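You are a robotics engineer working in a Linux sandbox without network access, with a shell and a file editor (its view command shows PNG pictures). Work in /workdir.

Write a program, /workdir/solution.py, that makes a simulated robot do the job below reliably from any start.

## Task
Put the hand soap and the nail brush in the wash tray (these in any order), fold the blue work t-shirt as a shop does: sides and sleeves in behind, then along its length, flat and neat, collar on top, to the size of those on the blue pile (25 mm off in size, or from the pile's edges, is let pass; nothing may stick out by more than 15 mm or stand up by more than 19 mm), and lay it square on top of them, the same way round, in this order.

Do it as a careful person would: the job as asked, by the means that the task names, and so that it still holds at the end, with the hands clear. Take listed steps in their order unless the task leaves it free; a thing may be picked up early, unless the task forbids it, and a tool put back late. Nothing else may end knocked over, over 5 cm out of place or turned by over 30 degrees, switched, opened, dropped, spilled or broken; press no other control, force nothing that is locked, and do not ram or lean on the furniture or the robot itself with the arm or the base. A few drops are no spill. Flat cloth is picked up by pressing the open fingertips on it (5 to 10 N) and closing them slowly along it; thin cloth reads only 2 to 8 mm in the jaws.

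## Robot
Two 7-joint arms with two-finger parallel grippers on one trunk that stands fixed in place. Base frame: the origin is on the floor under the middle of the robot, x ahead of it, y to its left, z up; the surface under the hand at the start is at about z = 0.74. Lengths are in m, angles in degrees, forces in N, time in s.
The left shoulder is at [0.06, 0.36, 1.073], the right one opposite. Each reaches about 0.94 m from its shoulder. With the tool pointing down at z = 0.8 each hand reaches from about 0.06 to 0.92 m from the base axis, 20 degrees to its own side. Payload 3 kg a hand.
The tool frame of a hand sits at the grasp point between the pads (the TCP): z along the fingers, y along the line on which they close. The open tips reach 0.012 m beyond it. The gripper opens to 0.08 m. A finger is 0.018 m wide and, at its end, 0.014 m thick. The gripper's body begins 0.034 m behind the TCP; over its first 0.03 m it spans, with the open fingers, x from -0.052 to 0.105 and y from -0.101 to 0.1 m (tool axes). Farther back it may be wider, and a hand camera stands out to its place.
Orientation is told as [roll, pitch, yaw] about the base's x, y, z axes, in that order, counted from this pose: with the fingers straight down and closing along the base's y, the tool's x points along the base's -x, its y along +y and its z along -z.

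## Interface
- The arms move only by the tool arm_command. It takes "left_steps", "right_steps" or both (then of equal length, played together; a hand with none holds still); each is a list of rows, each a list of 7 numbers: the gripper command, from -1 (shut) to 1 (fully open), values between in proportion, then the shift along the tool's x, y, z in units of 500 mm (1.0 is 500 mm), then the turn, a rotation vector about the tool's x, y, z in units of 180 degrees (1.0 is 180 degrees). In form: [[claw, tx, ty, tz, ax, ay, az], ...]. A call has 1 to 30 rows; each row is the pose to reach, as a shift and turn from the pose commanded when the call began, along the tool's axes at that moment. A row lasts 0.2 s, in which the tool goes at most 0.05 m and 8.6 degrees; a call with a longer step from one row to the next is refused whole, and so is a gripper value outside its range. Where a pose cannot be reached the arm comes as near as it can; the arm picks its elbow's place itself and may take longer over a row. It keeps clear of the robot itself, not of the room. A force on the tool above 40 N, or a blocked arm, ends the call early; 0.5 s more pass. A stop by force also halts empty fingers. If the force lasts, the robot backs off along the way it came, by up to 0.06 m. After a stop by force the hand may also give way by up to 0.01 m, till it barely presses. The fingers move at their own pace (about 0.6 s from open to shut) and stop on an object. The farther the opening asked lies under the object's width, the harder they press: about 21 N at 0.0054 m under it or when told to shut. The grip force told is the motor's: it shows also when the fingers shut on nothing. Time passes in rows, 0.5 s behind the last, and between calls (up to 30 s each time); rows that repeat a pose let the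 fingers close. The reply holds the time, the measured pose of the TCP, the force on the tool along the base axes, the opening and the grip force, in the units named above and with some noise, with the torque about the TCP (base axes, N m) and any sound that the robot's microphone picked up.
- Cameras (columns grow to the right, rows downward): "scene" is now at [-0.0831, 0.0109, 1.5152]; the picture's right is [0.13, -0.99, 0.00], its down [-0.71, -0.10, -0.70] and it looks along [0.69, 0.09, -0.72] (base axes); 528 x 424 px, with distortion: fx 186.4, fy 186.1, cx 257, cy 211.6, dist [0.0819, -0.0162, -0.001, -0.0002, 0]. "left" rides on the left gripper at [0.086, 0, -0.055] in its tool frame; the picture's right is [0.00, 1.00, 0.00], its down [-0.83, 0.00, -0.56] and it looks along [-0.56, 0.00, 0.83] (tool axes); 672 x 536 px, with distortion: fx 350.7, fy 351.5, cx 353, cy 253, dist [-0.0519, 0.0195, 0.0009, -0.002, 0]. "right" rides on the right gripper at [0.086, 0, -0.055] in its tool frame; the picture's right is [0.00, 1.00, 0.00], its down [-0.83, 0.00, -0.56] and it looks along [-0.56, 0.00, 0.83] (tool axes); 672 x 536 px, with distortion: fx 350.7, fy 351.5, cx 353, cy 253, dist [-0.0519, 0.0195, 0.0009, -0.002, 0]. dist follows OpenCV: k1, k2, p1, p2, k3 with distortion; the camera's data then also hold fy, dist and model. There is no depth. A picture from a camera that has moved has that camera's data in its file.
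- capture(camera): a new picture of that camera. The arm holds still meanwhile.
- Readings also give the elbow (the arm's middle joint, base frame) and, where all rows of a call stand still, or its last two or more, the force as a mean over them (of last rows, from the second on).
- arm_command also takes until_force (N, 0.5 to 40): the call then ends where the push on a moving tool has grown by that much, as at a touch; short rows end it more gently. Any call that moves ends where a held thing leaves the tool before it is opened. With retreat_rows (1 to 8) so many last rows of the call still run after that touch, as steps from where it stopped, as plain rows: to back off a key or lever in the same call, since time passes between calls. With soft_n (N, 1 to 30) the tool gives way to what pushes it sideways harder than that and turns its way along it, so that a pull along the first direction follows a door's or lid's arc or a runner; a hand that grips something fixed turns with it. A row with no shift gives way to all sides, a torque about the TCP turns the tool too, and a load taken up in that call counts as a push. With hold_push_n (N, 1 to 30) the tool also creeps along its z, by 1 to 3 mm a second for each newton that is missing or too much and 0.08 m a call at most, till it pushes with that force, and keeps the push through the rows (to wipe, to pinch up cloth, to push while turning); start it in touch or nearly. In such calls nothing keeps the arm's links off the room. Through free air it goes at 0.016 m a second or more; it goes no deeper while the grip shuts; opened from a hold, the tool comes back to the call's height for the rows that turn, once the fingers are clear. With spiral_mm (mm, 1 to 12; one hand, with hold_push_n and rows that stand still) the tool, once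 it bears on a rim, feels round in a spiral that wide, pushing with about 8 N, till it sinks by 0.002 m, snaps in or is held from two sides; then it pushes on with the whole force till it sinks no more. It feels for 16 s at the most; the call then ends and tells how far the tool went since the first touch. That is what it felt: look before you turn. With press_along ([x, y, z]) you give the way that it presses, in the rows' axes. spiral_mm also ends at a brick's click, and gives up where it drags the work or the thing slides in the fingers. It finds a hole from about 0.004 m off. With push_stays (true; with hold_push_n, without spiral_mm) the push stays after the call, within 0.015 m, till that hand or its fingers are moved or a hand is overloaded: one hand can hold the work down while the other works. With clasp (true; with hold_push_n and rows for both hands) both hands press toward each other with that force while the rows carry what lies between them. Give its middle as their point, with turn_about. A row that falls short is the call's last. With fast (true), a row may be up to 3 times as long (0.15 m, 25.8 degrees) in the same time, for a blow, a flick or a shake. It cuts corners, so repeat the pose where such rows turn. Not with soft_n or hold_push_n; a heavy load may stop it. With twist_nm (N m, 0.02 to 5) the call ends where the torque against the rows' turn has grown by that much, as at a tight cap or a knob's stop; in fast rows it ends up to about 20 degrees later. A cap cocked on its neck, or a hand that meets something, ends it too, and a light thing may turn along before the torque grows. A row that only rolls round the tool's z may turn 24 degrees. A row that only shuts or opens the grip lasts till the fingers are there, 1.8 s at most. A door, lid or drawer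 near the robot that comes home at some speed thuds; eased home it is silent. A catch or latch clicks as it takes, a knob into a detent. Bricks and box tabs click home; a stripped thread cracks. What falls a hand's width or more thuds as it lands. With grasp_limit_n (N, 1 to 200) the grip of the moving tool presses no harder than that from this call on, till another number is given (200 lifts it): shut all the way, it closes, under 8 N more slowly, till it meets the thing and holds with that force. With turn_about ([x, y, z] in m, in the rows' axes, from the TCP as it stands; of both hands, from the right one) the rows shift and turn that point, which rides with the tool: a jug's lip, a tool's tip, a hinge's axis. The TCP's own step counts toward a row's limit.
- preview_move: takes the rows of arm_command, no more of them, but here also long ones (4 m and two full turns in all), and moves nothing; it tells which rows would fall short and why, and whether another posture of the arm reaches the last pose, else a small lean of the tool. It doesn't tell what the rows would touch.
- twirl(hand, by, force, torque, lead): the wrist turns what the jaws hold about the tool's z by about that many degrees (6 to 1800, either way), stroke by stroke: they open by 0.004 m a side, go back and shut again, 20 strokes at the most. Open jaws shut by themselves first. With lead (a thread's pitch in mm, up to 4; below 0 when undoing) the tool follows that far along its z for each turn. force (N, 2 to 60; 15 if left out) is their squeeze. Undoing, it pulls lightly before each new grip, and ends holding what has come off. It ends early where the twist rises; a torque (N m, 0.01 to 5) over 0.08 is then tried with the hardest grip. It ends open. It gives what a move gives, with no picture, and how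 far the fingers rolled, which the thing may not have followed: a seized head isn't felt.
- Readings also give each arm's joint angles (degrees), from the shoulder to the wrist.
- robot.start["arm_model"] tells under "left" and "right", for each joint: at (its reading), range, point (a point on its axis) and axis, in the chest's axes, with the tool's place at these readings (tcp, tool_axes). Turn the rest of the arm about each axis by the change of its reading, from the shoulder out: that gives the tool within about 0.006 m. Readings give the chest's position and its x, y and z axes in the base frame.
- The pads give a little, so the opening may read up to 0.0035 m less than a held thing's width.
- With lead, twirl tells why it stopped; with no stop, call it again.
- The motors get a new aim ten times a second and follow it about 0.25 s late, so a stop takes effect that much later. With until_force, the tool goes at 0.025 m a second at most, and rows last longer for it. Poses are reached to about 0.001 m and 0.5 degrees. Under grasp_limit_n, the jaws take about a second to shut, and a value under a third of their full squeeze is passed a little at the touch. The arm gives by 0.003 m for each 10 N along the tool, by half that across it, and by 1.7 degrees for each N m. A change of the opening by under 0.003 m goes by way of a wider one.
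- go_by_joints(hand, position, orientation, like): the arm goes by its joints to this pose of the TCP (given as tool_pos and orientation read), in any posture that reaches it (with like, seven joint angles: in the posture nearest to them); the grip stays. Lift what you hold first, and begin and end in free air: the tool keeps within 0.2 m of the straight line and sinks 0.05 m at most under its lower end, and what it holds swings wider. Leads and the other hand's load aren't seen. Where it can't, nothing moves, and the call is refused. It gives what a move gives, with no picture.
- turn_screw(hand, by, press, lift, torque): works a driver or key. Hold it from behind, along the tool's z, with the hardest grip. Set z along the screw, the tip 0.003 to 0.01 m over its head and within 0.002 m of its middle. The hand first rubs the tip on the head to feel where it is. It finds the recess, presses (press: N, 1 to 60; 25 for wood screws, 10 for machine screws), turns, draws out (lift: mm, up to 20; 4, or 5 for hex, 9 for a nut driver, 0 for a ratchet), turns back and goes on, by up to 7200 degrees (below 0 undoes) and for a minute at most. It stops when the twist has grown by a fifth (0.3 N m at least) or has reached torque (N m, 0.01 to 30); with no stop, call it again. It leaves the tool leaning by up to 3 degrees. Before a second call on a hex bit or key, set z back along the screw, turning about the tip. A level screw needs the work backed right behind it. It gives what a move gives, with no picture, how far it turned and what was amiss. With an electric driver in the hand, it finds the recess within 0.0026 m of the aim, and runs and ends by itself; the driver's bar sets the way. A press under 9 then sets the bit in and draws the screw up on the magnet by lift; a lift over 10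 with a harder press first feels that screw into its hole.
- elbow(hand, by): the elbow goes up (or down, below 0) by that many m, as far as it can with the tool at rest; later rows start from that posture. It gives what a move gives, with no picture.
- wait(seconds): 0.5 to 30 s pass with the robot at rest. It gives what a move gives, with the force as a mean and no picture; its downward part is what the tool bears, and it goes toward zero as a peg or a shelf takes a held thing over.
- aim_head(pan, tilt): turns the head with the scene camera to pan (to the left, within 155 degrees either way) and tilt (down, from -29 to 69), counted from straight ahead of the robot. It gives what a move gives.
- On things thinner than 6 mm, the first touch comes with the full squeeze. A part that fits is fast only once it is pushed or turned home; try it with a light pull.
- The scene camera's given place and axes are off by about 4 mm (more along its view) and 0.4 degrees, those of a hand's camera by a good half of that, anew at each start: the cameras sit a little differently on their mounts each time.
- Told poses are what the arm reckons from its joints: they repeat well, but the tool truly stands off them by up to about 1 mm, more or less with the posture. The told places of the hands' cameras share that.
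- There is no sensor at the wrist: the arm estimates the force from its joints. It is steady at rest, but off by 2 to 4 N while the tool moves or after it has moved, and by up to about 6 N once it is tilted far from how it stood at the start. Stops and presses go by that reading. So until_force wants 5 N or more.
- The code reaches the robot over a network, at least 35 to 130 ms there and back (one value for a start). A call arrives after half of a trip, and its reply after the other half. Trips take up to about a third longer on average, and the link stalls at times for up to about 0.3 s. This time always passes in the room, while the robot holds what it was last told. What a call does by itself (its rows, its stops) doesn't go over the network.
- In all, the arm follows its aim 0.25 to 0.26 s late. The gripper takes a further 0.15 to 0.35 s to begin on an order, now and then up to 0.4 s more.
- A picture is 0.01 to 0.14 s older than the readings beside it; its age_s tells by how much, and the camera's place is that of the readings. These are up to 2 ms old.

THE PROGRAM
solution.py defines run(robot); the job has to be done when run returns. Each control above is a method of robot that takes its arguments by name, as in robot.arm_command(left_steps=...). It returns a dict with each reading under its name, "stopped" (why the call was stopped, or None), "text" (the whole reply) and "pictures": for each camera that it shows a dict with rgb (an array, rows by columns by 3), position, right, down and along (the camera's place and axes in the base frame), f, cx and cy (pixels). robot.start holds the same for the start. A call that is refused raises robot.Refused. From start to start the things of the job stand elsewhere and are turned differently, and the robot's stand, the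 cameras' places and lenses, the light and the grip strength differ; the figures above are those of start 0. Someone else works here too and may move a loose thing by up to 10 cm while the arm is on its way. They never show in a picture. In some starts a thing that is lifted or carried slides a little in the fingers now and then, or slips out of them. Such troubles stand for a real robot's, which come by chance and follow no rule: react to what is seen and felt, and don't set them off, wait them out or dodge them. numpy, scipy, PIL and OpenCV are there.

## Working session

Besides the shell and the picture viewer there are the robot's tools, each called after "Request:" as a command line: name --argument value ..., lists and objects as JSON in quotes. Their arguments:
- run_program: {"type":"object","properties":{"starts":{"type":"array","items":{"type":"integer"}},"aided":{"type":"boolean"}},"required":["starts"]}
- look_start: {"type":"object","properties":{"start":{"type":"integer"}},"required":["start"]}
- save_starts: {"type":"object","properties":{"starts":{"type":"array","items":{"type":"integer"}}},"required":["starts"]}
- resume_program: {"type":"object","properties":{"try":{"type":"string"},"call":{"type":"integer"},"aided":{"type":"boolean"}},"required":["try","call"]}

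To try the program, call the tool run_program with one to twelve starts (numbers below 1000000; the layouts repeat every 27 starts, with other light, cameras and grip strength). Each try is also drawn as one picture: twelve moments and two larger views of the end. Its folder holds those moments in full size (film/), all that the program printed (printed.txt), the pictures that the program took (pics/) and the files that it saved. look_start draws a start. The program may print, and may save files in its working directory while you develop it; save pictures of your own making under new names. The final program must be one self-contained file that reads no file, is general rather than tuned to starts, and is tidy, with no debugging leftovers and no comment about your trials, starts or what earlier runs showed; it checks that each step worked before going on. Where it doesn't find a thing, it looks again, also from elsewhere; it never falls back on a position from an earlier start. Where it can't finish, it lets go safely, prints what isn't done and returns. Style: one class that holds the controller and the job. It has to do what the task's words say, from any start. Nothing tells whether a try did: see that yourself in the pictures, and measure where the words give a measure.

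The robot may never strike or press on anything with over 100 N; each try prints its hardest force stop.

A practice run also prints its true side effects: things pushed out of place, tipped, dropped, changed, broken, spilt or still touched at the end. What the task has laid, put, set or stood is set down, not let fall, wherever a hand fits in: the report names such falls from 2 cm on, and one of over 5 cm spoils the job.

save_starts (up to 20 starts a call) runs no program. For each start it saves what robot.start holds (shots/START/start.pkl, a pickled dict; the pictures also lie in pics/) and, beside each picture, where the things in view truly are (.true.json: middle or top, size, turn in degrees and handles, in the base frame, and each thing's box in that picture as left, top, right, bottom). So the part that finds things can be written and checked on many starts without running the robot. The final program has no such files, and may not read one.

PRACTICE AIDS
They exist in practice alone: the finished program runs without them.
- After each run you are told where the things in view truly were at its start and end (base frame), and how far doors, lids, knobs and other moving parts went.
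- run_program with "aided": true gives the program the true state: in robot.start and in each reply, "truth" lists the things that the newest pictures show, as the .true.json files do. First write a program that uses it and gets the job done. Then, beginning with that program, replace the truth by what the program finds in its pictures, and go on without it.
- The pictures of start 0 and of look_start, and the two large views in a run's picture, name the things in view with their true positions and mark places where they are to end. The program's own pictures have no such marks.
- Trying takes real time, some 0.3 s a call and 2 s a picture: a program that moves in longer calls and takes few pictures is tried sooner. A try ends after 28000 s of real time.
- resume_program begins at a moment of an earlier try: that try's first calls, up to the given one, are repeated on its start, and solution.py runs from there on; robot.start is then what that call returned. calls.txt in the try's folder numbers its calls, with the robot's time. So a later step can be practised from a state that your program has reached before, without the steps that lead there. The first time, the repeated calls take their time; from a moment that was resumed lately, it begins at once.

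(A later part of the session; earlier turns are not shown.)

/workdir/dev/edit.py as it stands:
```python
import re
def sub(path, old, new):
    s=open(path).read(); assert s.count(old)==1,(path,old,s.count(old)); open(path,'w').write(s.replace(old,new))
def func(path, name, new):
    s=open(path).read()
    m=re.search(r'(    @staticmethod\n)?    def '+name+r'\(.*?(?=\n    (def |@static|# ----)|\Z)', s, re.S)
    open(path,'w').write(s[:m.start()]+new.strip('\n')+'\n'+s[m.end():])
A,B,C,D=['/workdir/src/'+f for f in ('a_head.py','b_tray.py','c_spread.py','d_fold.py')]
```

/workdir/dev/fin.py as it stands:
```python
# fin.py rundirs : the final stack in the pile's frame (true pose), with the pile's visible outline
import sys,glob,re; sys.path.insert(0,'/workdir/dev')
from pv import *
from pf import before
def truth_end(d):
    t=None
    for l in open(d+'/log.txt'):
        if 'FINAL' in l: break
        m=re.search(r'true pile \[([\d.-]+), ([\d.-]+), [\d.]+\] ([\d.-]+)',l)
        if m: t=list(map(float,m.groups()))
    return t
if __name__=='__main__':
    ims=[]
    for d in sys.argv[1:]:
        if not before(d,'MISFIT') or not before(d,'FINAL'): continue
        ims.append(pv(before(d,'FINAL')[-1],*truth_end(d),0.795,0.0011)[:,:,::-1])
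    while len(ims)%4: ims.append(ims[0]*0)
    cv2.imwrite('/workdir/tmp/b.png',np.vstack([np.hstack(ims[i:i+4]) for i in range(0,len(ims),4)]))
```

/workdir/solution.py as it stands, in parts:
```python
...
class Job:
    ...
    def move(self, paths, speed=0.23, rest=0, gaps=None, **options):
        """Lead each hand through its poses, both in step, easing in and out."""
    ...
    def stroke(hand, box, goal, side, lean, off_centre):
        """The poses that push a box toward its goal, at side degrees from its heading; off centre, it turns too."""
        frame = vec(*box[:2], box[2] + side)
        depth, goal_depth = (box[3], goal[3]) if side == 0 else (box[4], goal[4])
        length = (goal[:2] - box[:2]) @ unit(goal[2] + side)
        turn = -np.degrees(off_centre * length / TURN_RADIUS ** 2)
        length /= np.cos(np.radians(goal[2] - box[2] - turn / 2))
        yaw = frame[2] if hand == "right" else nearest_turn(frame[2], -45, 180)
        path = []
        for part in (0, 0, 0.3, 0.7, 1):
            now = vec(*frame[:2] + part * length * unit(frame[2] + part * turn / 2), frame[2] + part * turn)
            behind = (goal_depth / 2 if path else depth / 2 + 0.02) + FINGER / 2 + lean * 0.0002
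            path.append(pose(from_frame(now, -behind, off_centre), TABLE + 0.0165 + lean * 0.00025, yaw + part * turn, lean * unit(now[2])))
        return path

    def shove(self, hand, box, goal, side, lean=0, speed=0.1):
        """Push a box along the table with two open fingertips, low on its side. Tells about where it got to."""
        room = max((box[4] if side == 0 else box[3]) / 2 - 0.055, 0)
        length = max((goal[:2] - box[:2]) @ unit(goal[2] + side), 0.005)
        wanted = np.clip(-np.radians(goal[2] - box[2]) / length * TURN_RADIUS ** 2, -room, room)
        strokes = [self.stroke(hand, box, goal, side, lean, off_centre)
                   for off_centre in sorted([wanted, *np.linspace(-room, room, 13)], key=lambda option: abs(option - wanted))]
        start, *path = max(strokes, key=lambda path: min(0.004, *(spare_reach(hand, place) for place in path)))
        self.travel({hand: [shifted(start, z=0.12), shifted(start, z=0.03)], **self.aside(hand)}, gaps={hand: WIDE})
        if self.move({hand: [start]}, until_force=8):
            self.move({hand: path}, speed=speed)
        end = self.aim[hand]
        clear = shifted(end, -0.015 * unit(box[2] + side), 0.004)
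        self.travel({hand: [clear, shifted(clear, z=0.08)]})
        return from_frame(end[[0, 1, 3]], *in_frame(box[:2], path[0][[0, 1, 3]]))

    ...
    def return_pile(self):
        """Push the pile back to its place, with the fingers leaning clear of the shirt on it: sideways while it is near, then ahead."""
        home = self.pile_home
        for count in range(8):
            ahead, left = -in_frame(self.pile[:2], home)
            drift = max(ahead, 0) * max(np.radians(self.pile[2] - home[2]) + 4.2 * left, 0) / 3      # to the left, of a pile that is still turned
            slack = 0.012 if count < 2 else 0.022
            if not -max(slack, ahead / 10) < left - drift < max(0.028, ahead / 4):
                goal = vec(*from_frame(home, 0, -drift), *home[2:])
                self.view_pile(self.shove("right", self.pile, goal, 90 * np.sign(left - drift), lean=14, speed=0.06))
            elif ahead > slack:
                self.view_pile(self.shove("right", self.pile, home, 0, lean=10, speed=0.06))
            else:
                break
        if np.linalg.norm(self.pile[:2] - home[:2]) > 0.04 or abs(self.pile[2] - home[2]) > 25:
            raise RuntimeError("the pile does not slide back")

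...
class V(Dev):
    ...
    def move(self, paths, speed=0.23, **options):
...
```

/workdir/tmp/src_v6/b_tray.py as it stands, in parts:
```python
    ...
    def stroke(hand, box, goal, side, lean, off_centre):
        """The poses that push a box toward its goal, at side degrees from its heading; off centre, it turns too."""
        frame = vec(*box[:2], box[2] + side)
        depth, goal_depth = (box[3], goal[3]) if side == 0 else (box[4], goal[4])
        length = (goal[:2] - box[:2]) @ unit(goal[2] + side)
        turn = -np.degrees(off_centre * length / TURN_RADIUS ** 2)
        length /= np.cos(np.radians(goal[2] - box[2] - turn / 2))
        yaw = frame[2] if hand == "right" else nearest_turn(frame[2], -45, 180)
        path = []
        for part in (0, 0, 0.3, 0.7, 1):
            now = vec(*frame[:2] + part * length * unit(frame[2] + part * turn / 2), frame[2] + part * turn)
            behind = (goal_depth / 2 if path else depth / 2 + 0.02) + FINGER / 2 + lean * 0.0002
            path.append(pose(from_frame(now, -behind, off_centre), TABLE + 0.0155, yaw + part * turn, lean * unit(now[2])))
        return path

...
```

```bash
cd /workdir; for d in runs/048*; do grep RESULT $d/log.txt | sed "s|RESULT|${d:14}|"; done | sort -s -k2,3 | awk '{k=$2" "$3; n[k]++; if($4=="False"){s[k]=s[k]" ["$1":"$5"/"$6" dz"$7($NF=="LIMIT"?" L":"")"]"; f[k]++}} END{for(k in n) print k, f[k]+0"/"n[k], s[k]}' | sort; grep -H -A1 "passed its limit" runs/048*/log.txt | grep -v TEXT | grep -v "^--" | cut -c10-200 | grep -A1 STOP | grep -v "^--" | cut -c1-170
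```

```text
-90 A10_155 1/10  [10:20/213 dz1.0 L]
-90 B10_147 0/10 
-90 C5_145 0/9 
-90 D10_155u 0/10 
-90 E5_155 0/10 
-90 F7_148u 0/10 
0 A10_155 1/9  [10:104/170 dz0.2 L]
0 B10_147 1/8  [9:69/170 dz-0.7 L]
0 C5_145 3/10  [15:145/170 dz0.0 L] [2:106/170 dz0.7 L] [5:103/170 dz-2.6 L]
0 D10_155u 1/10  [5:117/170 dz0.0]
0 E5_155 3/9  [23:81/170 dz1.2 L] [5:122/170 dz-1.4 L] [9:100/170 dz1.9 L]
0 F7_148u 0/9 
start10/log.txt:#70 t=132.9 r=241 push>shove  STOP stopped in row 7 (right hand): the force on the tool passed its limit 
start10/log.txt-      r [ 0.653 -0.253  0.756] [-67.   4.  -9.] op 0.08 F [2.1, -0.5, 0.7]  OFF [-0.093  0.17   0.001 22.717  4.044  0.852]
start10/log.txt:#136 t=315.1 r=760 push>shove  STOP stopped in row 14 (right hand): the force on the tool passed its limit
start10/log.txt-      r [ 0.577 -0.567  0.756] [-1. 10. -0.] op 0.08 F [1.7, 0.3, 2.1]  OFF [-0.066  0.003  0.    -0.024 -0.295  0.201]
start15/log.txt:#123 t=305.6 r=902 push>shove  STOP stopped in row 17 (right hand): the force on the tool passed its limit
start15/log.txt-      r [ 0.606 -0.576  0.754] [0. 5. 0.] op 0.0796 F [0.0, 1.3, 0.3]  OFF [-0.025 -0.001  0.     0.361 -0.3    0.03 ]
start15/log.txt:#126 t=311.4 r=912 forward>drag_pile  STOP stopped in row 7 (right hand): the force on the tool passed its limit 
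start15/log.txt-      r [ 0.769 -0.575  0.791] [-2. 12. -0.] op 0.0796 F [-1.5, 0.8, 3.6]  OFF [ 0.001 -0.     0.005 -0.269 -0.398  0.056]
start15/log.txt:#134 t=335.1 r=967 forward>drag_pile  STOP stopped in row 12 (right hand): the force on the tool passed its limit
start15/log.txt-      r [ 0.899 -0.568  0.865] [ 0. 74.  1.] op 0.0796 F [-0.1, 0.7, 1.1]  OFF [ -0.035  -0.002   0.069  -0.443 -16.192  -0.748]
start15/log.txt:#136 t=345.5 r=984 forward>drag_pile  STOP stopped in row 17 (right hand): the force on the tool passed its limit
start15/log.txt-      r [ 0.936 -0.569  0.884] [ 0. 89.  1.] op 0.0796 F [-2.3, 0.7, 3.3]  OFF [ 0.002 -0.003  0.088 -0.445 -0.79  -0.781]
start15/log.txt:#138 t=355.8 r=1007 forward>drag_pile  STOP stopped in row 15 (right hand): the force on the tool passed its limit
start15/log.txt-      r [ 0.917 -0.56   0.882] [ 1. 85.  1.] op 0.0796 F [0.7, -0.6, -0.6]  OFF [-0.017  0.006  0.086 -0.059 -4.993 -0.374]
start15/log.txt:#140 t=366.1 r=1028 forward>drag_pile  STOP stopped in row 16 (right hand): the force on the tool passed its limit
start15/log.txt-      r [ 0.934 -0.567  0.886] [-0. 89.  0.] op 0.0796 F [-0.4, 1.0, 1.5]  OFF [-0.    -0.002  0.09  -0.962 -0.848 -1.089]
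start15/log.txt:#142 t=376.3 r=1043 forward>drag_pile  STOP stopped in row 15 (right hand): the force on the tool passed its limit
start15/log.txt-      r [ 0.917 -0.559  0.88 ] [ 1. 84.  2.] op 0.0796 F [-3.0, 0.7, 4.7]  OFF [-0.017  0.006  0.084  0.188 -5.505  0.22 ]
start15/log.txt:#144 t=386.7 r=1060 forward>drag_pile  STOP stopped in row 17 (right hand): the force on the tool passed its limit
start15/log.txt-      r [ 0.937 -0.562  0.888] [ 1. 89.  2.] op 0.0796 F [-1.3, -1.6, 0.1]  OFF [ 0.003  0.003  0.092  0.222 -0.705  0.311]
start15/log.txt:#146 t=396.9 r=1077 forward>drag_pile  STOP stopped in row 15 (right hand): the force on the tool passed its limit
start15/log.txt-      r [ 0.919 -0.559  0.881] [ 1. 85.  1.] op 0.0796 F [0.5, 0.1, 0.7]  OFF [-0.015  0.007  0.085 -0.044 -4.693 -0.371]
start15/log.txt:#148 t=407.4 r=1097 forward>drag_pile  STOP stopped in row 16 (right hand): the force on the tool passed its limit
start15/log.txt-      r [ 0.932 -0.567  0.885] [ 0. 88.  0.] op 0.0796 F [0.9, -0.8, 0.7]  OFF [-0.002 -0.002  0.089 -0.603 -1.687 -1.097]
start2/log.txt:#219 t=502.8 r=1817 push>shove  STOP stopped in row 14 (right hand): the force on the tool passed its limit
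start2/log.txt-      r [ 0.559 -0.579  0.755] [10.  5.  1.] op 0.0797 F [-1.2, -1.0, 3.3]  OFF [-0.063 -0.013  0.001 -0.1    0.117 -0.089]
start23/log.txt:#138 t=318.3 r=1493 push>shove  STOP stopped in row 12 (right hand): the force on the tool passed its limit
start23/log.txt-      r [ 0.57  -0.575  0.757] [-0.  5. -0.] op 0.0799 F [0.0, -1.1, -1.2]  OFF [-0.089 -0.001  0.001  0.243 -0.3    0.022]
start4/log.txt:#89 t=183.3 r=443 push>shove  STOP stopped in row 21 (right hand): the force on the tool passed its limit
start4/log.txt-      r [ 0.59  -0.403  0.792] [-91.  -0.  -5.] op 0.0794 F [-1.2, 2.4, 0.6]  OFF [-0.001  0.002  0.008 -0.043 -0.302  0.104]
start4/log.txt-#90 t=184.5 r=469 push>shove {'until_force': 8} STOP stopped in row 1 (right hand): the force on the tool changed by as muc
start5/log.txt:#130 t=321.8 r=762 push>shove  STOP stopped in row 15 (right hand): the force on the tool passed its limit
start5/log.txt-      r [ 0.504 -0.567  0.752] [-0.  3.  0.] op 0.08 F [-4.3, -0.4, 2.0]  OFF [-0.067  0.001 -0.003  0.217 -2.198  0.526]
start5/log.txt:#150 t=371.3 r=887 push>shove  STOP stopped in row 16 (right hand): the force on the tool passed its limit
start5/log.txt-      r [ 0.505 -0.575  0.754] [0. 4. 0.] op 0.08 F [-4.6, 0.2, 0.0]  OFF [-0.048 -0.003 -0.001 -1.474 -1.398 -0.129]
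start9/log.txt:#117 t=291.2 r=505 push>shove  STOP stopped in row 14 (right hand): the force on the tool passed its limit
start9/log.txt-      r [ 0.49  -0.518  0.757] [-23.   4.  -2.] op 0.0798 F [-1.3, 1.8, 1.0]  OFF [-0.066  0.026  0.002 -0.101 -0.196 -0.468]
start9/log.txt:#120 t=297.0 r=511 forward>drag_pile  STOP stopped in row 7 (right hand): the force on the tool passed its limit 
start9/log.txt-      r [ 0.639 -0.581  0.791] [-34.  10.  -7.] op 0.08 F [1.6, -1.4, 1.6]  OFF [-0.001  0.001  0.006 -0.108 -0.179  0.093]
start9/log.txt:#146 t=368.3 r=681 push>shove  STOP stopped in row 11 (right hand): the force on the tool passed its limit
start9/log.txt-      r [ 0.525 -0.517  0.754] [-26.   9.  -4.] op 0.08 F [4.0, 0.0, -0.7]  OFF [-0.092  0.043 -0.001  0.258 -0.301  0.526]
```

View /workdir/runs/048_start5/film.png

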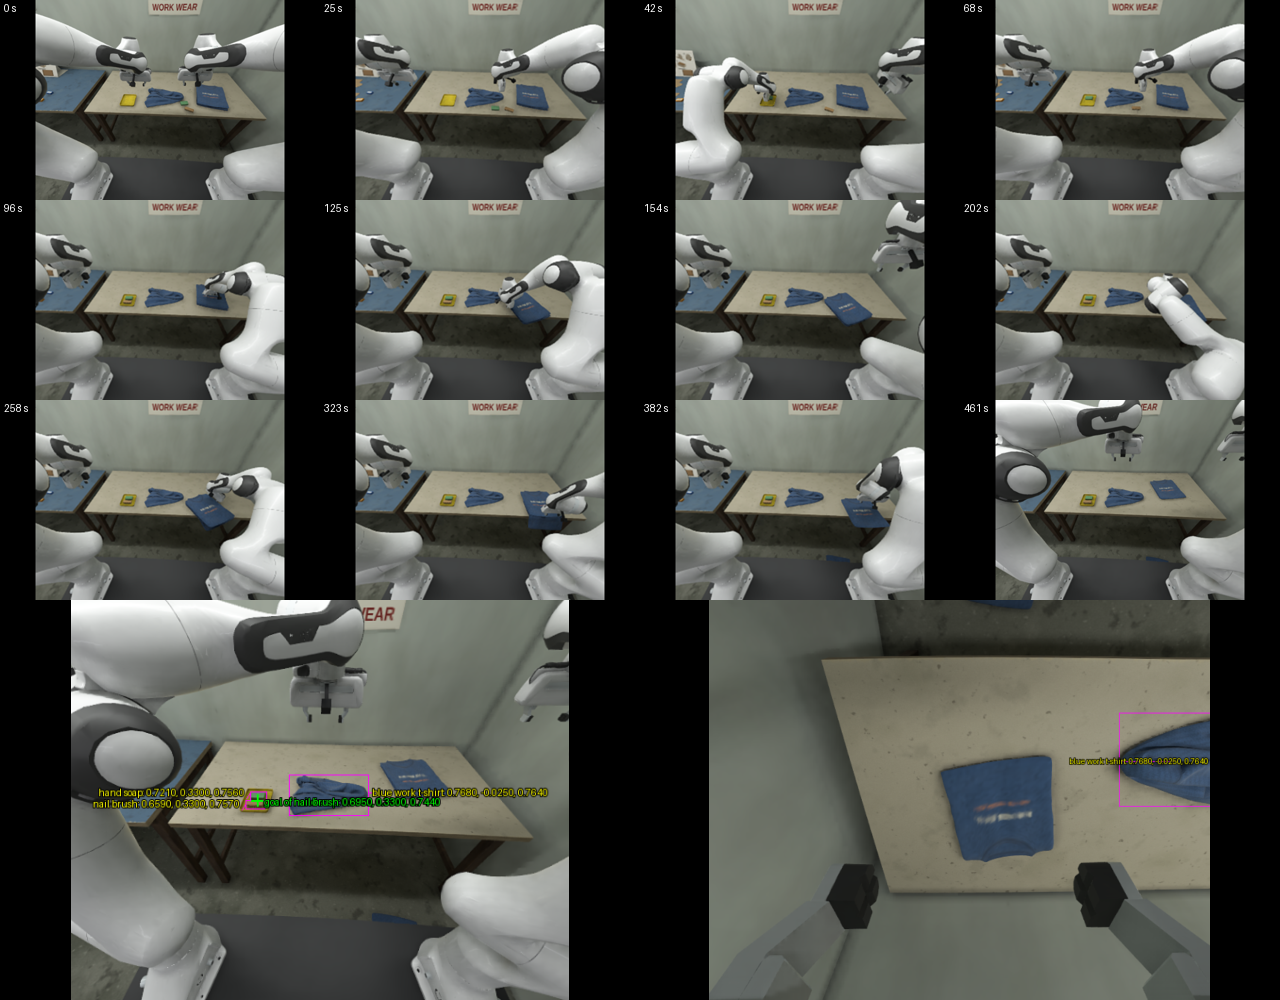

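```bash
cd /workdir && grep -n -B9 -A1 "RESULT 0" runs/048_start5/log.txt | grep -v "TEXT\|  q " | cut -c1-190 | head -90; grep -n "true pile\|spot pile" runs/048_start5/log.txt | tail -32 | cut -c1-120
```

```text
298-#128 t=316.3 r=748 push>shove  
299-      r [ 0.38  -0.565  0.785] [-0.  5.  0.] op 0.08 F [1.1, 0.9, 0.2] 
300-      l [0.5   0.522 1.079] [-90.   0.   0.] op 0.0454 F [1.1, -0.4, -0.5] 
301-#129 t=318.1 r=752 push>shove {'until_force': 8} 
302-      r [ 0.38  -0.565  0.755] [-0.  5.  0.] op 0.08 F [0.7, -0.8, -1.1] 
303-#130 t=321.8 r=762 push>shove  STOP stopped in row 15 (right hand): the force on the tool passed its limit
304-      r [ 0.504 -0.567  0.752] [-0.  3.  0.] op 0.08 F [-4.3, -0.4, 2.0]  OFF [-0.067  0.001 -0.003  0.217 -2.198  0.526]
307:RESULT 0 C5_145 False 103 170 -2.6 [-4.3, -0.4, 2.0] LIMIT
308-#131 t=323.4 r=765 push>shove  
--
324-#138 t=338.8 r=814 push>shove  
325-      r [ 0.367 -0.57   0.786] [ 1. 10.  0.] op 0.08 F [-0.5, 0.7, -0.7] 
326-      l [0.5   0.522 1.079] [-90.   0.   0.] op 0.0454 F [-0.5, 0.9, 0.6] 
327-#139 t=340.6 r=816 push>shove {'until_force': 8} 
328-      r [ 0.367 -0.571  0.755] [ 1. 10.  0.] op 0.08 F [-1.4, 0.3, 0.7] 
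329-#140 t=347.5 r=831 push>shove {'until_force': 20} STOP stopped in row 15 (right hand): the force on the tool changed by as mu
330-      r [ 0.504 -0.567  0.755] [ 1. 10. -0.] op 0.08 F [-4.1, -0.3, 0.9]  OFF [-0.053 -0.     0.    -0.386 -0.096 -0.267]
333:RESULT 0 D10_155u False 117 170 0.0 [-4.1, -0.3, 0.9] 
334-#141 t=349.1 r=833 push>shove  
--
351-#148 t=365.4 r=868 push>shove  
352-      r [ 0.363 -0.578  0.785] [2. 5. 0.] op 0.08 F [1.6, 0.3, -0.1] 
353-      l [0.5   0.522 1.079] [-90.   0.   0.] op 0.0454 F [0.8, 0.5, 0.1] 
354-#149 t=367.3 r=873 push>shove {'until_force': 8} 
355-      r [ 0.363 -0.579  0.755] [2. 5. 0.] op 0.08 F [-0.4, -0.4, -0.9] 
356-#150 t=371.3 r=887 push>shove  STOP stopped in row 16 (right hand): the force on the tool passed its limit
357-      r [ 0.505 -0.575  0.754] [0. 4. 0.] op 0.08 F [-4.6, 0.2, 0.0]  OFF [-0.048 -0.003 -0.001 -1.474 -1.398 -0.129]
360:RESULT 0 E5_155 False 122 170 -1.4 [-4.6, 0.2, 0.0] LIMIT
361-#151 t=372.9 r=891 push>shove  
--
375-#157 pic right {'own_corners': [[0.737, 0.15, 0.75], [0.764, 0.064, 0.741], [0.823, 0.102, 0.741], [0.798, 0.021, 0.784]], 'neck': [0.762, 0.011, 0.776], 'top_z': 0.812}
376-   spot pile [ 0.586 -0.562  5.81   0.327  0.266]
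377-#158 t=389.0 r=927 push>shove  
378-      r [ 0.393 -0.582  0.784] [6. 7. 0.] op 0.08 F [-0.1, 0.3, 1.2] 
379-      l [0.5   0.522 1.079] [-90.   0.   0.] op 0.0454 F [0.0, -0.3, -0.5] 
380-#159 t=390.8 r=931 push>shove {'until_force': 8} 
381-      r [ 0.394 -0.582  0.754] [6. 7. 1.] op 0.08 F [-0.5, 0.2, -0.7] 
382-#160 t=399.4 r=946 push>shove {'until_force': 20} 
383-      r [ 0.582 -0.562  0.755] [6. 7. 1.] op 0.08 F [-1.3, -0.3, -2.4] 
384:RESULT 0 F7_148u True 170 170 0.6 [-1.3, -0.3, -2.4] 
385-#161 t=401.0 r=949 push>shove  
--
398-#167 pic right {'own_corners': [[0.737, 0.15, 0.75], [0.764, 0.064, 0.741], [0.823, 0.102, 0.741], [0.798, 0.021, 0.784]], 'neck': [0.762, 0.011, 0.776], 'top_z': 0.812}
399-   spot pile [ 0.75  -0.54   7.813  0.322  0.265]
400-#168 t=420.1 r=985 push>shove  
401-      r [ 0.558 -0.567  0.785] [ 8. 10.  1.] op 0.08 F [-0.4, 1.2, 0.7] 
402-      l [0.5   0.522 1.079] [-90.   0.   0.] op 0.0454 F [2.2, 0.3, 0.2] 
403-#169 t=422.0 r=989 push>shove {'until_force': 8} 
404-      r [ 0.558 -0.567  0.756] [ 8. 10.  1.] op 0.08 F [-0.1, -0.9, -0.8] 
405-#170 t=426.4 r=999 push>shove  
406-      r [ 0.746 -0.541  0.755] [ 8. 10.  1.] op 0.08 F [-1.3, 0.0, -2.7] 
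407:RESULT 0 A10_155 True 169 170 -0.1 [-1.3, 0.0, -2.7] 
408-#171 t=428.1 r=1003 push>shove  
7:   spot pile [  0.794  -0.516 -11.365   0.347   0.279]
20:      true pile [0.809, -0.52, 0.769] -11.0
44:      true pile [0.809, -0.52, 0.769] -11.0
63:      true pile [0.809, -0.52, 0.769] -11.0
75:      true pile [0.809, -0.52, 0.769] -11.0
99:      true pile [0.809, -0.52, 0.769] -11.0
118:      true pile [0.809, -0.52, 0.769] -11.0
135:   spot pile [  0.661  -0.551 -11.09    0.349   0.281]
148:   spot pile [ 0.637 -0.417 24.805  0.349  0.277]
162:   spot pile [ 0.663 -0.57  -0.106  0.344  0.274]
175:   spot pile [ 0.624 -0.425 26.274  0.346  0.275]
189:   spot pile [ 0.658 -0.568 -0.293  0.346  0.274]
202:   spot pile [ 0.621 -0.426 26.48   0.347  0.276]
216:   spot pile [ 0.645 -0.569 -1.176  0.346  0.275]
229:   spot pile [ 0.611 -0.428 26.793  0.347  0.275]
243:   spot pile [ 0.641 -0.566 -0.421  0.346  0.276]
256:   spot pile [ 0.603 -0.433 27.95   0.348  0.276]
270:   spot pile [  0.596  -0.548 -14.485   0.346   0.279]
283:   spot pile [ 0.569 -0.452 18.768  0.344  0.278]
297:   spot pile [ 0.581 -0.567 -0.404  0.34   0.274]
323:   spot pile [ 0.602 -0.566  1.269  0.406  0.275]
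350:   spot pile [ 0.563 -0.572  1.474  0.34   0.275]
376:   spot pile [ 0.586 -0.562  5.81   0.327  0.266]
399:   spot pile [ 0.75  -0.54   7.813  0.322  0.265]
422:   spot pile None
428:   spot pile None
429:   spot pile None
435:   spot pile None
436:   spot pile None
442:   spot pile None
443:   spot pile None
```

```bash
cd /workdir
python - <<'E'
import sys; sys.path.insert(0,'dev')
from edit import *
sub(B,"TABLE + 0.0165 + lean * 0.00025, yaw","TABLE + 0.0155, yaw")
sub(B,"def shove(self, hand, box, goal, side, lean=0, speed=0.1):","def shove(self, hand, box, goal, side, lean=0, **options):")
sub(B,"self.move({hand: path}, speed=speed)","self.move({hand: path}, speed=0.1, **options)")
sub(B,'''"""Push the pile back to its place, with the fingers leaning clear of the shirt on it: sideways while it is near, then ahead."""
        home = self.pile_home
        for count in range(8):''','''"""Ease the pile back to its place, with the fingers leaning clear of the shirt on it: sideways while it is near, then ahead."""
        home = self.pile_home
        for count in range(12):''')
sub(B,"90 * np.sign(left - drift), lean=14, speed=0.06))","90 * np.sign(left - drift), lean=10, until_force=20))")
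sub(B,"home, 0, lean=10, speed=0.06))","home, 0, lean=10, until_force=20))")
E
cp -r src tmp/src_v9; cat src/[a-z]_*.py > solution.py; python -c "import ast;ast.parse(open('solution.py').read())"; diff tmp/sol_045.py solution.py; python -m pyflakes solution.py 2>&1 | head; cat dev/ba.py | head -30
```

```text
524c524
<             path.append(pose(from_frame(now, -behind, off_centre), TABLE + 0.0165 + lean * 0.00025, yaw + part * turn, lean * unit(now[2])))
---
>             path.append(pose(from_frame(now, -behind, off_centre), TABLE + 0.0155, yaw + part * turn, lean * unit(now[2])))
527c527
<     def shove(self, hand, box, goal, side, lean=0, speed=0.1):
---
>     def shove(self, hand, box, goal, side, lean=0, **options):
537c537
<             self.move({hand: path}, speed=speed)
---
>             self.move({hand: path}, speed=0.1, **options)
599c599
<         """Push the pile back to its place, with the fingers leaning clear of the shirt on it: sideways while it is near, then ahead."""
---
>         """Ease the pile back to its place, with the fingers leaning clear of the shirt on it: sideways while it is near, then ahead."""
601c601
<         for count in range(8):
---
>         for count in range(12):
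607c607
<                 self.view_pile(self.shove("right", self.pile, goal, 90 * np.sign(left - drift), lean=14, speed=0.06))
---
>                 self.view_pile(self.shove("right", self.pile, goal, 90 * np.sign(left - drift), lean=10, until_force=20))
609c609
<                 self.view_pile(self.shove("right", self.pile, home, 0, lean=10, speed=0.06))
---
>                 self.view_pile(self.shove("right", self.pile, home, 0, lean=10, until_force=20))
python3.13: No module named pyflakes
# ba.py rundirs: the stack before and after the return, in the true pile frame -> tmp/b.png
import sys,re; sys.path.insert(0,'/workdir/dev')
from pv import *
from pf import before
from fin import truth_end
top=[];bot=[]
for d in sys.argv[1:]:
    t=None;tops=[]
    for l in open(d+'/log.txt'):
        if 'MISFIT' in l: tm=t; tops.append('|')
        m=re.search(r'true pile \[([\d.-]+), ([\d.-]+), [\d.]+\] ([\d.-]+)',l)
        if m: t=list(map(float,m.groups()))
        m=re.search(r"'top_z': ([\d.]+)",l)
        if m: tops.append(m.group(1))
    if '|' not in tops: continue
    i=tops.index('|'); print(d,tops[i-1],tops[-1])
    top.append(pv(before(d,'MISFIT')[-1],*tm,0.8,0.0016)[:,:,::-1]); bot.append(pv(before(d,'FINAL')[-1],*truth_end(d),0.8,0.0016)[:,:,::-1])
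while len(top)%6: top.append(top[0]*0); bot.append(top[0]*0)
cv2.imwrite('/workdir/tmp/b.png',np.vstack([np.hstack(r[i:i+6]) for i in range(0,len(top),6) for r in (top,bot)]))
```

Request:
run_program --starts '[2053,2055,2058,2059,2061,2064,2066,2069,2070,2072,2076,2077]'

```text
start 2053: the program ran to its end; ended at 384 s after 168 calls; force stops 0; side effects: none; picture: runs/049_start2053/film.png
truly, at the start (base frame, m): hand soap middle [0.606, -0.103, 0.752], turned -61.0 degrees; wash tray top [0.695, 0.33, 0.744], turned -90.0 degrees; nail brush middle [0.589, -0.272, 0.753], turned -77.0 degrees; blue work t-shirt middle [0.768, -0.025, 0.764], its own corners (two of the hem, then the upper outer ends) [[0.737, 0.15, 0.75], [0.764, 0.064, 0.741], [0.823, 0.102, 0.741], [0.798, 0.021, 0.784]], the middle of its top edge [0.762, 0.011, 0.776], 22% lying open; wash tray middle [0.695, 0.33, 0.751], turned -90.0 degrees
truly, at the end (base frame, m): hand soap middle [0.724, 0.332, 0.756], turned -90.0 degrees; wash tray top [0.696, 0.332, 0.744], turned -90.0 degrees; nail brush middle [0.663, 0.334, 0.757], turned -90.0 degrees; blue work t-shirt middle [0.812, -0.43, 0.791], its own corners (two of the hem, then the upper outer ends) [[0.966, -0.385, 0.792], [0.958, -0.475, 0.788], [0.896, -0.461, 0.791], [0.891, -0.472, 0.802]], the middle of its top edge [0.987, -0.415, 0.781], 27% lying open
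The shirt lies on the pile: its edges are within 8 mm of the pile's, it sticks out by 7 mm and stands up by 8 mm.

start 2055: the program ran to its end; ended at 414 s after 183 calls; force stops 0; side effects: shop pile was pushed out of place; picture: runs/049_start2055/film.png
truly, at the start (base frame, m): hand soap middle [0.617, -0.145, 0.752], turned -98.0 degrees; wash tray top [0.695, 0.33, 0.744], turned -90.0 degrees; nail brush middle [0.69, -0.271, 0.753], turned -102.0 degrees; blue work t-shirt middle [0.768, -0.025, 0.764], its own corners (two of the hem, then the upper outer ends) [[0.737, 0.151, 0.75], [0.764, 0.064, 0.741], [0.823, 0.102, 0.741], [0.798, 0.022, 0.784]], the middle of its top edge [0.762, 0.011, 0.776], 22% lying open; wash tray middle [0.695, 0.33, 0.751], turned -90.0 degrees
truly, at the end (base frame, m): hand soap middle [0.722, 0.326, 0.756], turned -90.0 degrees; wash tray top [0.693, 0.328, 0.744], turned -91.0 degrees; nail brush middle [0.655, 0.327, 0.757], turned -90.0 degrees; blue work t-shirt middle [0.639, -0.476, 0.79], its own corners (two of the hem, then the upper outer ends) [[0.8, -0.438, 0.783], [0.787, -0.561, 0.79], [0.731, -0.499, 0.784], [0.707, -0.518, 0.795]], the middle of its top edge [0.805, -0.439, 0.784], 29% lying open
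The shirt lies on the pile: its edges are within 17 mm of the pile's, it sticks out by 5 mm and stands up by 12 mm.
Not done: the pile is not back in its place (the controller broke the call off; the robot may have moved).

start 2058: the program ran to its end; ended at 419 s after 187 calls; force stops 0; side effects: none; picture: runs/049_start2058/film.png
truly, at the start (base frame, m): hand soap middle [0.608, -0.086, 0.752], turned -81.0 degrees; wash tray top [0.695, 0.33, 0.744], turned -90.0 degrees; nail brush middle [0.61, -0.217, 0.753], turned -84.0 degrees; blue work t-shirt middle [0.768, -0.025, 0.764], its own corners (two of the hem, then the upper outer ends) [[0.737, 0.15, 0.75], [0.764, 0.064, 0.741], [0.823, 0.102, 0.741], [0.798, 0.021, 0.784]], the middle of its top edge [0.762, 0.011, 0.776], 22% lying open; wash tray middle [0.695, 0.33, 0.751], turned -90.0 degrees; folded blue t-shirt middle [0.85, -0.462, 0.769], turned -94.0 degrees
truly, at the end (base frame, m): hand soap middle [0.723, 0.329, 0.756], turned -90.0 degrees; wash tray top [0.697, 0.333, 0.744], turned -90.0 degrees; nail brush middle [0.659, 0.335, 0.757], turned -90.0 degrees; blue work t-shirt middle [0.832, -0.462, 0.791], its own corners (two of the hem, then the upper outer ends) [[0.982, -0.417, 0.788], [0.986, -0.548, 0.79], [0.903, -0.496, 0.785], [0.912, -0.511, 0.798]], the middle of its top edge [1.002, -0.473, 0.781], 27% lying open
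The shirt lies on the pile: its edges are within 9 mm of the pile's, it sticks out by 15 mm and stands up by 7 mm.

start 2059: the program ran to its end; ended at 387 s after 168 calls; force stops 0; side effects: none; picture: runs/049_start2059/film.png
truly, at the start (base frame, m): hand soap middle [0.593, -0.199, 0.752], turned -76.0 degrees; wash tray top [0.695, 0.33, 0.744], turned -90.0 degrees; nail brush middle [0.585, -0.336, 0.753], turned -104.0 degrees; blue work t-shirt middle [0.768, -0.025, 0.764], its own corners (two of the hem, then the upper outer ends) [[0.737, 0.151, 0.75], [0.764, 0.064, 0.741], [0.823, 0.102, 0.741], [0.798, 0.022, 0.784]], the middle of its top edge [0.762, 0.011, 0.776], 22% lying open; wash tray middle [0.695, 0.33, 0.751], turned -90.0 degrees; folded blue t-shirt middle [0.831, -0.421, 0.769], turned -96.0 degrees
truly, at the end (base frame, m): hand soap middle [0.724, 0.326, 0.756], turned -89.0 degrees; wash tray top [0.695, 0.33, 0.744], turned -90.0 degrees; nail brush middle [0.657, 0.329, 0.757], turned -91.0 degrees; blue work t-shirt middle [0.818, -0.437, 0.791], its own corners (two of the hem, then the upper outer ends) [[0.973, -0.388, 0.787], [0.962, -0.49, 0.785], [0.912, -0.432, 0.785], [0.877, -0.501, 0.798]], the middle of its top edge [0.993, -0.446, 0.781], 28% lying open
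The shirt lies on the pile: its edges are within 8 mm of the pile's, it sticks out by 9 mm and stands up by 8 mm.

start 2061: the program ran to its end; ended at 383 s after 167 calls; force stops 0; side effects: none; picture: runs/049_start2061/film.png
truly, at the start (base frame, m): hand soap middle [0.613, -0.108, 0.752], turned -87.0 degrees; wash tray top [0.695, 0.33, 0.744], turned -90.0 degrees; nail brush middle [0.612, -0.259, 0.753], turned -103.0 degrees; blue work t-shirt middle [0.768, -0.025, 0.764], its own corners (two of the hem, then the upper outer ends) [[0.737, 0.15, 0.75], [0.764, 0.064, 0.741], [0.823, 0.102, 0.741], [0.798, 0.021, 0.784]], the middle of its top edge [0.762, 0.011, 0.776], 22% lying open; wash tray middle [0.695, 0.33, 0.751], turned -90.0 degrees
truly, at the end (base frame, m): hand soap middle [0.725, 0.33, 0.756], turned -89.0 degrees; wash tray top [0.695, 0.333, 0.744], turned -90.0 degrees; nail brush middle [0.661, 0.333, 0.757], turned -90.0 degrees; blue work t-shirt middle [0.819, -0.553, 0.791], its own corners (two of the hem, then the upper outer ends) [[0.968, -0.472, 0.787], [0.961, -0.58, 0.793], [0.902, -0.52, 0.784], [0.887, -0.609, 0.798]], the middle of its top edge [0.994, -0.53, 0.781], 28% lying open
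The shirt lies on the pile: its edges are within 8 mm of the pile's, it sticks out by 7 mm and stands up by 8 mm.

start 2064: the program ran to its end; ended at 394 s after 178 calls; force stops 0; side effects: none; picture: runs/049_start2064/film.png
truly, at the start (base frame, m): hand soap middle [0.681, -0.228, 0.752], turned -87.0 degrees; wash tray top [0.695, 0.33, 0.744], turned -90.0 degrees; nail brush middle [0.59, -0.306, 0.753], turned -72.0 degrees; blue work t-shirt middle [0.768, -0.025, 0.764], its own corners (two of the hem, then the upper outer ends) [[0.737, 0.15, 0.75], [0.764, 0.064, 0.741], [0.823, 0.102, 0.741], [0.798, 0.021, 0.784]], the middle of its top edge [0.762, 0.011, 0.776], 22% lying open; wash tray middle [0.695, 0.33, 0.751], turned -90.0 degrees
truly, at the end (base frame, m): hand soap middle [0.726, 0.325, 0.756], turned -90.0 degrees; wash tray top [0.699, 0.327, 0.744], turned -90.0 degrees; nail brush middle [0.661, 0.326, 0.757], turned -89.0 degrees; blue work t-shirt middle [0.836, -0.547, 0.791], its own corners (two of the hem, then the upper outer ends) [[1.011, -0.519, 0.784], [0.957, -0.636, 0.791], [0.924, -0.595, 0.798], [0.901, -0.595, 0.803]], the middle of its top edge [1.016, -0.555, 0.781], 29% lying open
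The shirt lies on the pile: its edges are within 10 mm of the pile's, it sticks out by 11 mm and stands up by 8 mm.

start 2066: the program ran to its end; ended at 416 s after 186 calls; force stops 1, the hardest at 40 N; side effects: shop pile was pushed out of place; picture: runs/049_start2066/film.png
truly, at the start (base frame, m): hand soap middle [0.614, -0.141, 0.752], turned -93.0 degrees; wash tray top [0.695, 0.33, 0.744], turned -90.0 degrees; nail brush middle [0.663, -0.243, 0.753], turned -73.0 degrees; blue work t-shirt middle [0.768, -0.025, 0.764], its own corners (two of the hem, then the upper outer ends) [[0.737, 0.15, 0.75], [0.764, 0.064, 0.741], [0.823, 0.102, 0.741], [0.798, 0.021, 0.784]], the middle of its top edge [0.762, 0.011, 0.776], 22% lying open; wash tray middle [0.695, 0.33, 0.751], turned -90.0 degrees; folded blue t-shirt middle [0.846, -0.485, 0.769], turned -105.0 degrees; folded blue t-shirt middle [0.847, -0.487, 0.749], turned -108.0 degrees
truly, at the end (base frame, m): hand soap middle [0.724, 0.33, 0.756], turned -92.0 degrees; wash tray top [0.698, 0.333, 0.744], turned -90.0 degrees; nail brush middle [0.663, 0.345, 0.757], turned -90.0 degrees; blue work t-shirt middle [0.669, -0.49, 0.791], its own corners (two of the hem, then the upper outer ends) [[0.82, -0.433, 0.783], [0.828, -0.551, 0.786], [0.749, -0.492, 0.784], [0.754, -0.55, 0.798]], the middle of its top edge [0.842, -0.467, 0.781], 26% lying open
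The shirt lies on the pile: its edges are within 7 mm of the pile's, it sticks out by 13 mm and stands up by 8 mm.
Not done: the pile is not back in its place (the controller broke the call off; the robot may have moved).

start 2069: the program ran to its end; ended at 413 s after 180 calls; force stops 0; side effects: none; picture: runs/049_start2069/film.png
truly, at the start (base frame, m): hand soap middle [0.587, -0.104, 0.752], turned -91.0 degrees; wash tray top [0.695, 0.33, 0.744], turned -90.0 degrees; nail brush middle [0.609, -0.202, 0.753], turned -60.0 degrees; blue work t-shirt middle [0.768, -0.025, 0.764], its own corners (two of the hem, then the upper outer ends) [[0.737, 0.15, 0.75], [0.764, 0.064, 0.741], [0.823, 0.102, 0.741], [0.798, 0.021, 0.784]], the middle of its top edge [0.762, 0.011, 0.776], 22% lying open; wash tray middle [0.695, 0.33, 0.751], turned -90.0 degrees
truly, at the end (base frame, m): hand soap middle [0.726, 0.327, 0.756], turned -90.0 degrees; wash tray top [0.698, 0.326, 0.744], turned -90.0 degrees; nail brush middle [0.661, 0.325, 0.757], turned -89.0 degrees; blue work t-shirt middle [0.871, -0.507, 0.791], its own corners (two of the hem, then the upper outer ends) [[0.985, -0.413, 0.79], [1.015, -0.532, 0.784], [0.961, -0.506, 0.786], [0.977, -0.493, 0.798]], the middle of its top edge [1.037, -0.437, 0.781], 29% lying open
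The shirt lies on the pile: its edges are within 14 mm of the pile's, it sticks out by 7 mm and stands up by 14 mm.

start 2070: the program ran to its end; ended at 422 s after 193 calls; force stops 0; side effects: shop pile was pushed out of place; picture: runs/049_start2070/film.png
truly, at the start (base frame, m): hand soap middle [0.626, -0.149, 0.752], turned -121.0 degrees; wash tray top [0.695, 0.33, 0.744], turned -90.0 degrees; nail brush middle [0.606, -0.277, 0.753], turned -99.0 degrees; blue work t-shirt middle [0.768, -0.025, 0.764], its own corners (two of the hem, then the upper outer ends) [[0.737, 0.15, 0.75], [0.764, 0.064, 0.741], [0.823, 0.102, 0.741], [0.798, 0.021, 0.784]], the middle of its top edge [0.762, 0.011, 0.776], 22% lying open; wash tray middle [0.695, 0.33, 0.751], turned -90.0 degrees; folded blue t-shirt middle [0.823, -0.539, 0.769], turned -108.0 degrees; folded blue t-shirt middle [0.822, -0.539, 0.749], turned -110.0 degrees
truly, at the end (base frame, m): hand soap middle [0.726, 0.329, 0.756], turned -90.0 degrees; wash tray top [0.699, 0.331, 0.744], turned -90.0 degrees; nail brush middle [0.66, 0.332, 0.757], turned -90.0 degrees; blue work t-shirt middle [0.544, -0.472, 0.791], its own corners (two of the hem, then the upper outer ends) [[0.706, -0.514, 0.786], [0.647, -0.593, 0.79], [0.608, -0.518, 0.784], [0.588, -0.552, 0.8]], the middle of its top edge [0.695, -0.56, 0.781], 27% lying open
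The shirt lies on the pile: its edges are within 9 mm of the pile's, it sticks out by 7 mm and stands up by 10 mm.
Not done: the pile is not back in its place (the pile with the shirt is not to be seen).

start 2072: the program ran to its end; ended at 457 s after 211 calls; force stops 1, the hardest at 40 N; side effects: shop pile was pushed out of place; picture: runs/049_start2072/film.png
truly, at the start (base frame, m): hand soap middle [0.702, -0.267, 0.752], turned -94.0 degrees; wash tray top [0.695, 0.33, 0.744], turned -90.0 degrees; nail brush middle [0.605, -0.313, 0.753], turned -93.0 degrees; blue work t-shirt middle [0.768, -0.025, 0.764], its own corners (two of the hem, then the upper outer ends) [[0.737, 0.15, 0.75], [0.764, 0.064, 0.741], [0.823, 0.102, 0.741], [0.798, 0.021, 0.784]], the middle of its top edge [0.762, 0.011, 0.776], 22% lying open; wash tray middle [0.695, 0.33, 0.751], turned -90.0 degrees
truly, at the end (base frame, m): hand soap middle [0.724, 0.329, 0.756], turned -90.0 degrees; wash tray top [0.696, 0.33, 0.744], turned -90.0 degrees; nail brush middle [0.66, 0.342, 0.757], turned -91.0 degrees; blue work t-shirt middle [0.665, -0.528, 0.791], its own corners (two of the hem, then the upper outer ends) [[0.82, -0.494, 0.786], [0.814, -0.607, 0.789], [0.736, -0.521, 0.784], [0.742, -0.579, 0.799]], the middle of its top edge [0.837, -0.561, 0.781], 27% lying open
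The shirt lies on the pile: its edges are within 10 mm of the pile's, it sticks out by 6 mm and stands up by 9 mm.
Not done: the pile is not back in its place (the controller broke the call off; the robot may have moved).

start 2076: the program ran to its end; ended at 418 s after 197 calls; force stops 0; side effects: shop pile was pushed out of place; picture: runs/049_start2076/film.png
truly, at the start (base frame, m): hand soap middle [0.631, -0.197, 0.752], turned -110.0 degrees; wash tray top [0.695, 0.33, 0.744], turned -90.0 degrees; nail brush middle [0.721, -0.305, 0.753], turned -86.0 degrees; blue work t-shirt middle [0.768, -0.025, 0.764], its own corners (two of the hem, then the upper outer ends) [[0.737, 0.151, 0.75], [0.764, 0.064, 0.741], [0.823, 0.102, 0.741], [0.798, 0.022, 0.784]], the middle of its top edge [0.762, 0.011, 0.776], 22% lying open; wash tray middle [0.695, 0.33, 0.751], turned -90.0 degrees
truly, at the end (base frame, m): hand soap middle [0.722, 0.331, 0.756], turned -90.0 degrees; wash tray top [0.697, 0.334, 0.744], turned -90.0 degrees; nail brush middle [0.661, 0.335, 0.757], turned -90.0 degrees; blue work t-shirt middle [0.691, -0.513, 0.79], its own corners (two of the hem, then the upper outer ends) [[0.831, -0.401, 0.786], [0.856, -0.521, 0.788], [0.786, -0.477, 0.788], [0.761, -0.537, 0.793]], the middle of its top edge [0.849, -0.464, 0.781], 28% lying open
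Not done: the shirt does not lie neatly folded on the pile (its edges are within 16 mm of the pile's, it sticks out by 19 mm and stands up by 8 mm).
Not done: the pile is not back in its place (the controller broke the call off; the robot may have moved).

start 2077: the program ran to its end; ended at 347 s after 149 calls; force stops 0; side effects: none; picture: runs/049_start2077/film.png
truly, at the start (base frame, m): hand soap middle [0.582, 0.018, 0.752], turned -83.0 degrees; wash tray top [0.695, 0.43, 0.744], turned -90.0 degrees; nail brush middle [0.615, -0.149, 0.753], turned -72.0 degrees; blue work t-shirt middle [0.768, 0.075, 0.764], its own corners (two of the hem, then the upper outer ends) [[0.737, 0.251, 0.75], [0.764, 0.164, 0.741], [0.823, 0.202, 0.741], [0.798, 0.122, 0.784]], the middle of its top edge [0.762, 0.111, 0.776], 22% lying open; wash tray middle [0.695, 0.43, 0.751], turned -90.0 degrees; folded blue t-shirt middle [0.85, -0.416, 0.769], turned -76.0 degrees; folded blue t-shirt middle [0.854, -0.42, 0.749], turned -79.0 degrees
truly, at the end (base frame, m): hand soap middle [0.72, 0.423, 0.756], turned -90.0 degrees; wash tray top [0.695, 0.431, 0.744], turned -90.0 degrees; nail brush middle [0.657, 0.432, 0.757], turned -89.0 degrees; blue work t-shirt middle [0.831, -0.422, 0.791], its own corners (two of the hem, then the upper outer ends) [[0.971, -0.352, 0.785], [0.998, -0.474, 0.788], [0.885, -0.412, 0.79], [0.939, -0.421, 0.795]], the middle of its top edge [1.0, -0.391, 0.781], 28% lying open
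The shirt lies on the pile: its edges are within 12 mm of the pile's, it sticks out by 10 mm and stands up by 8 mm.
```

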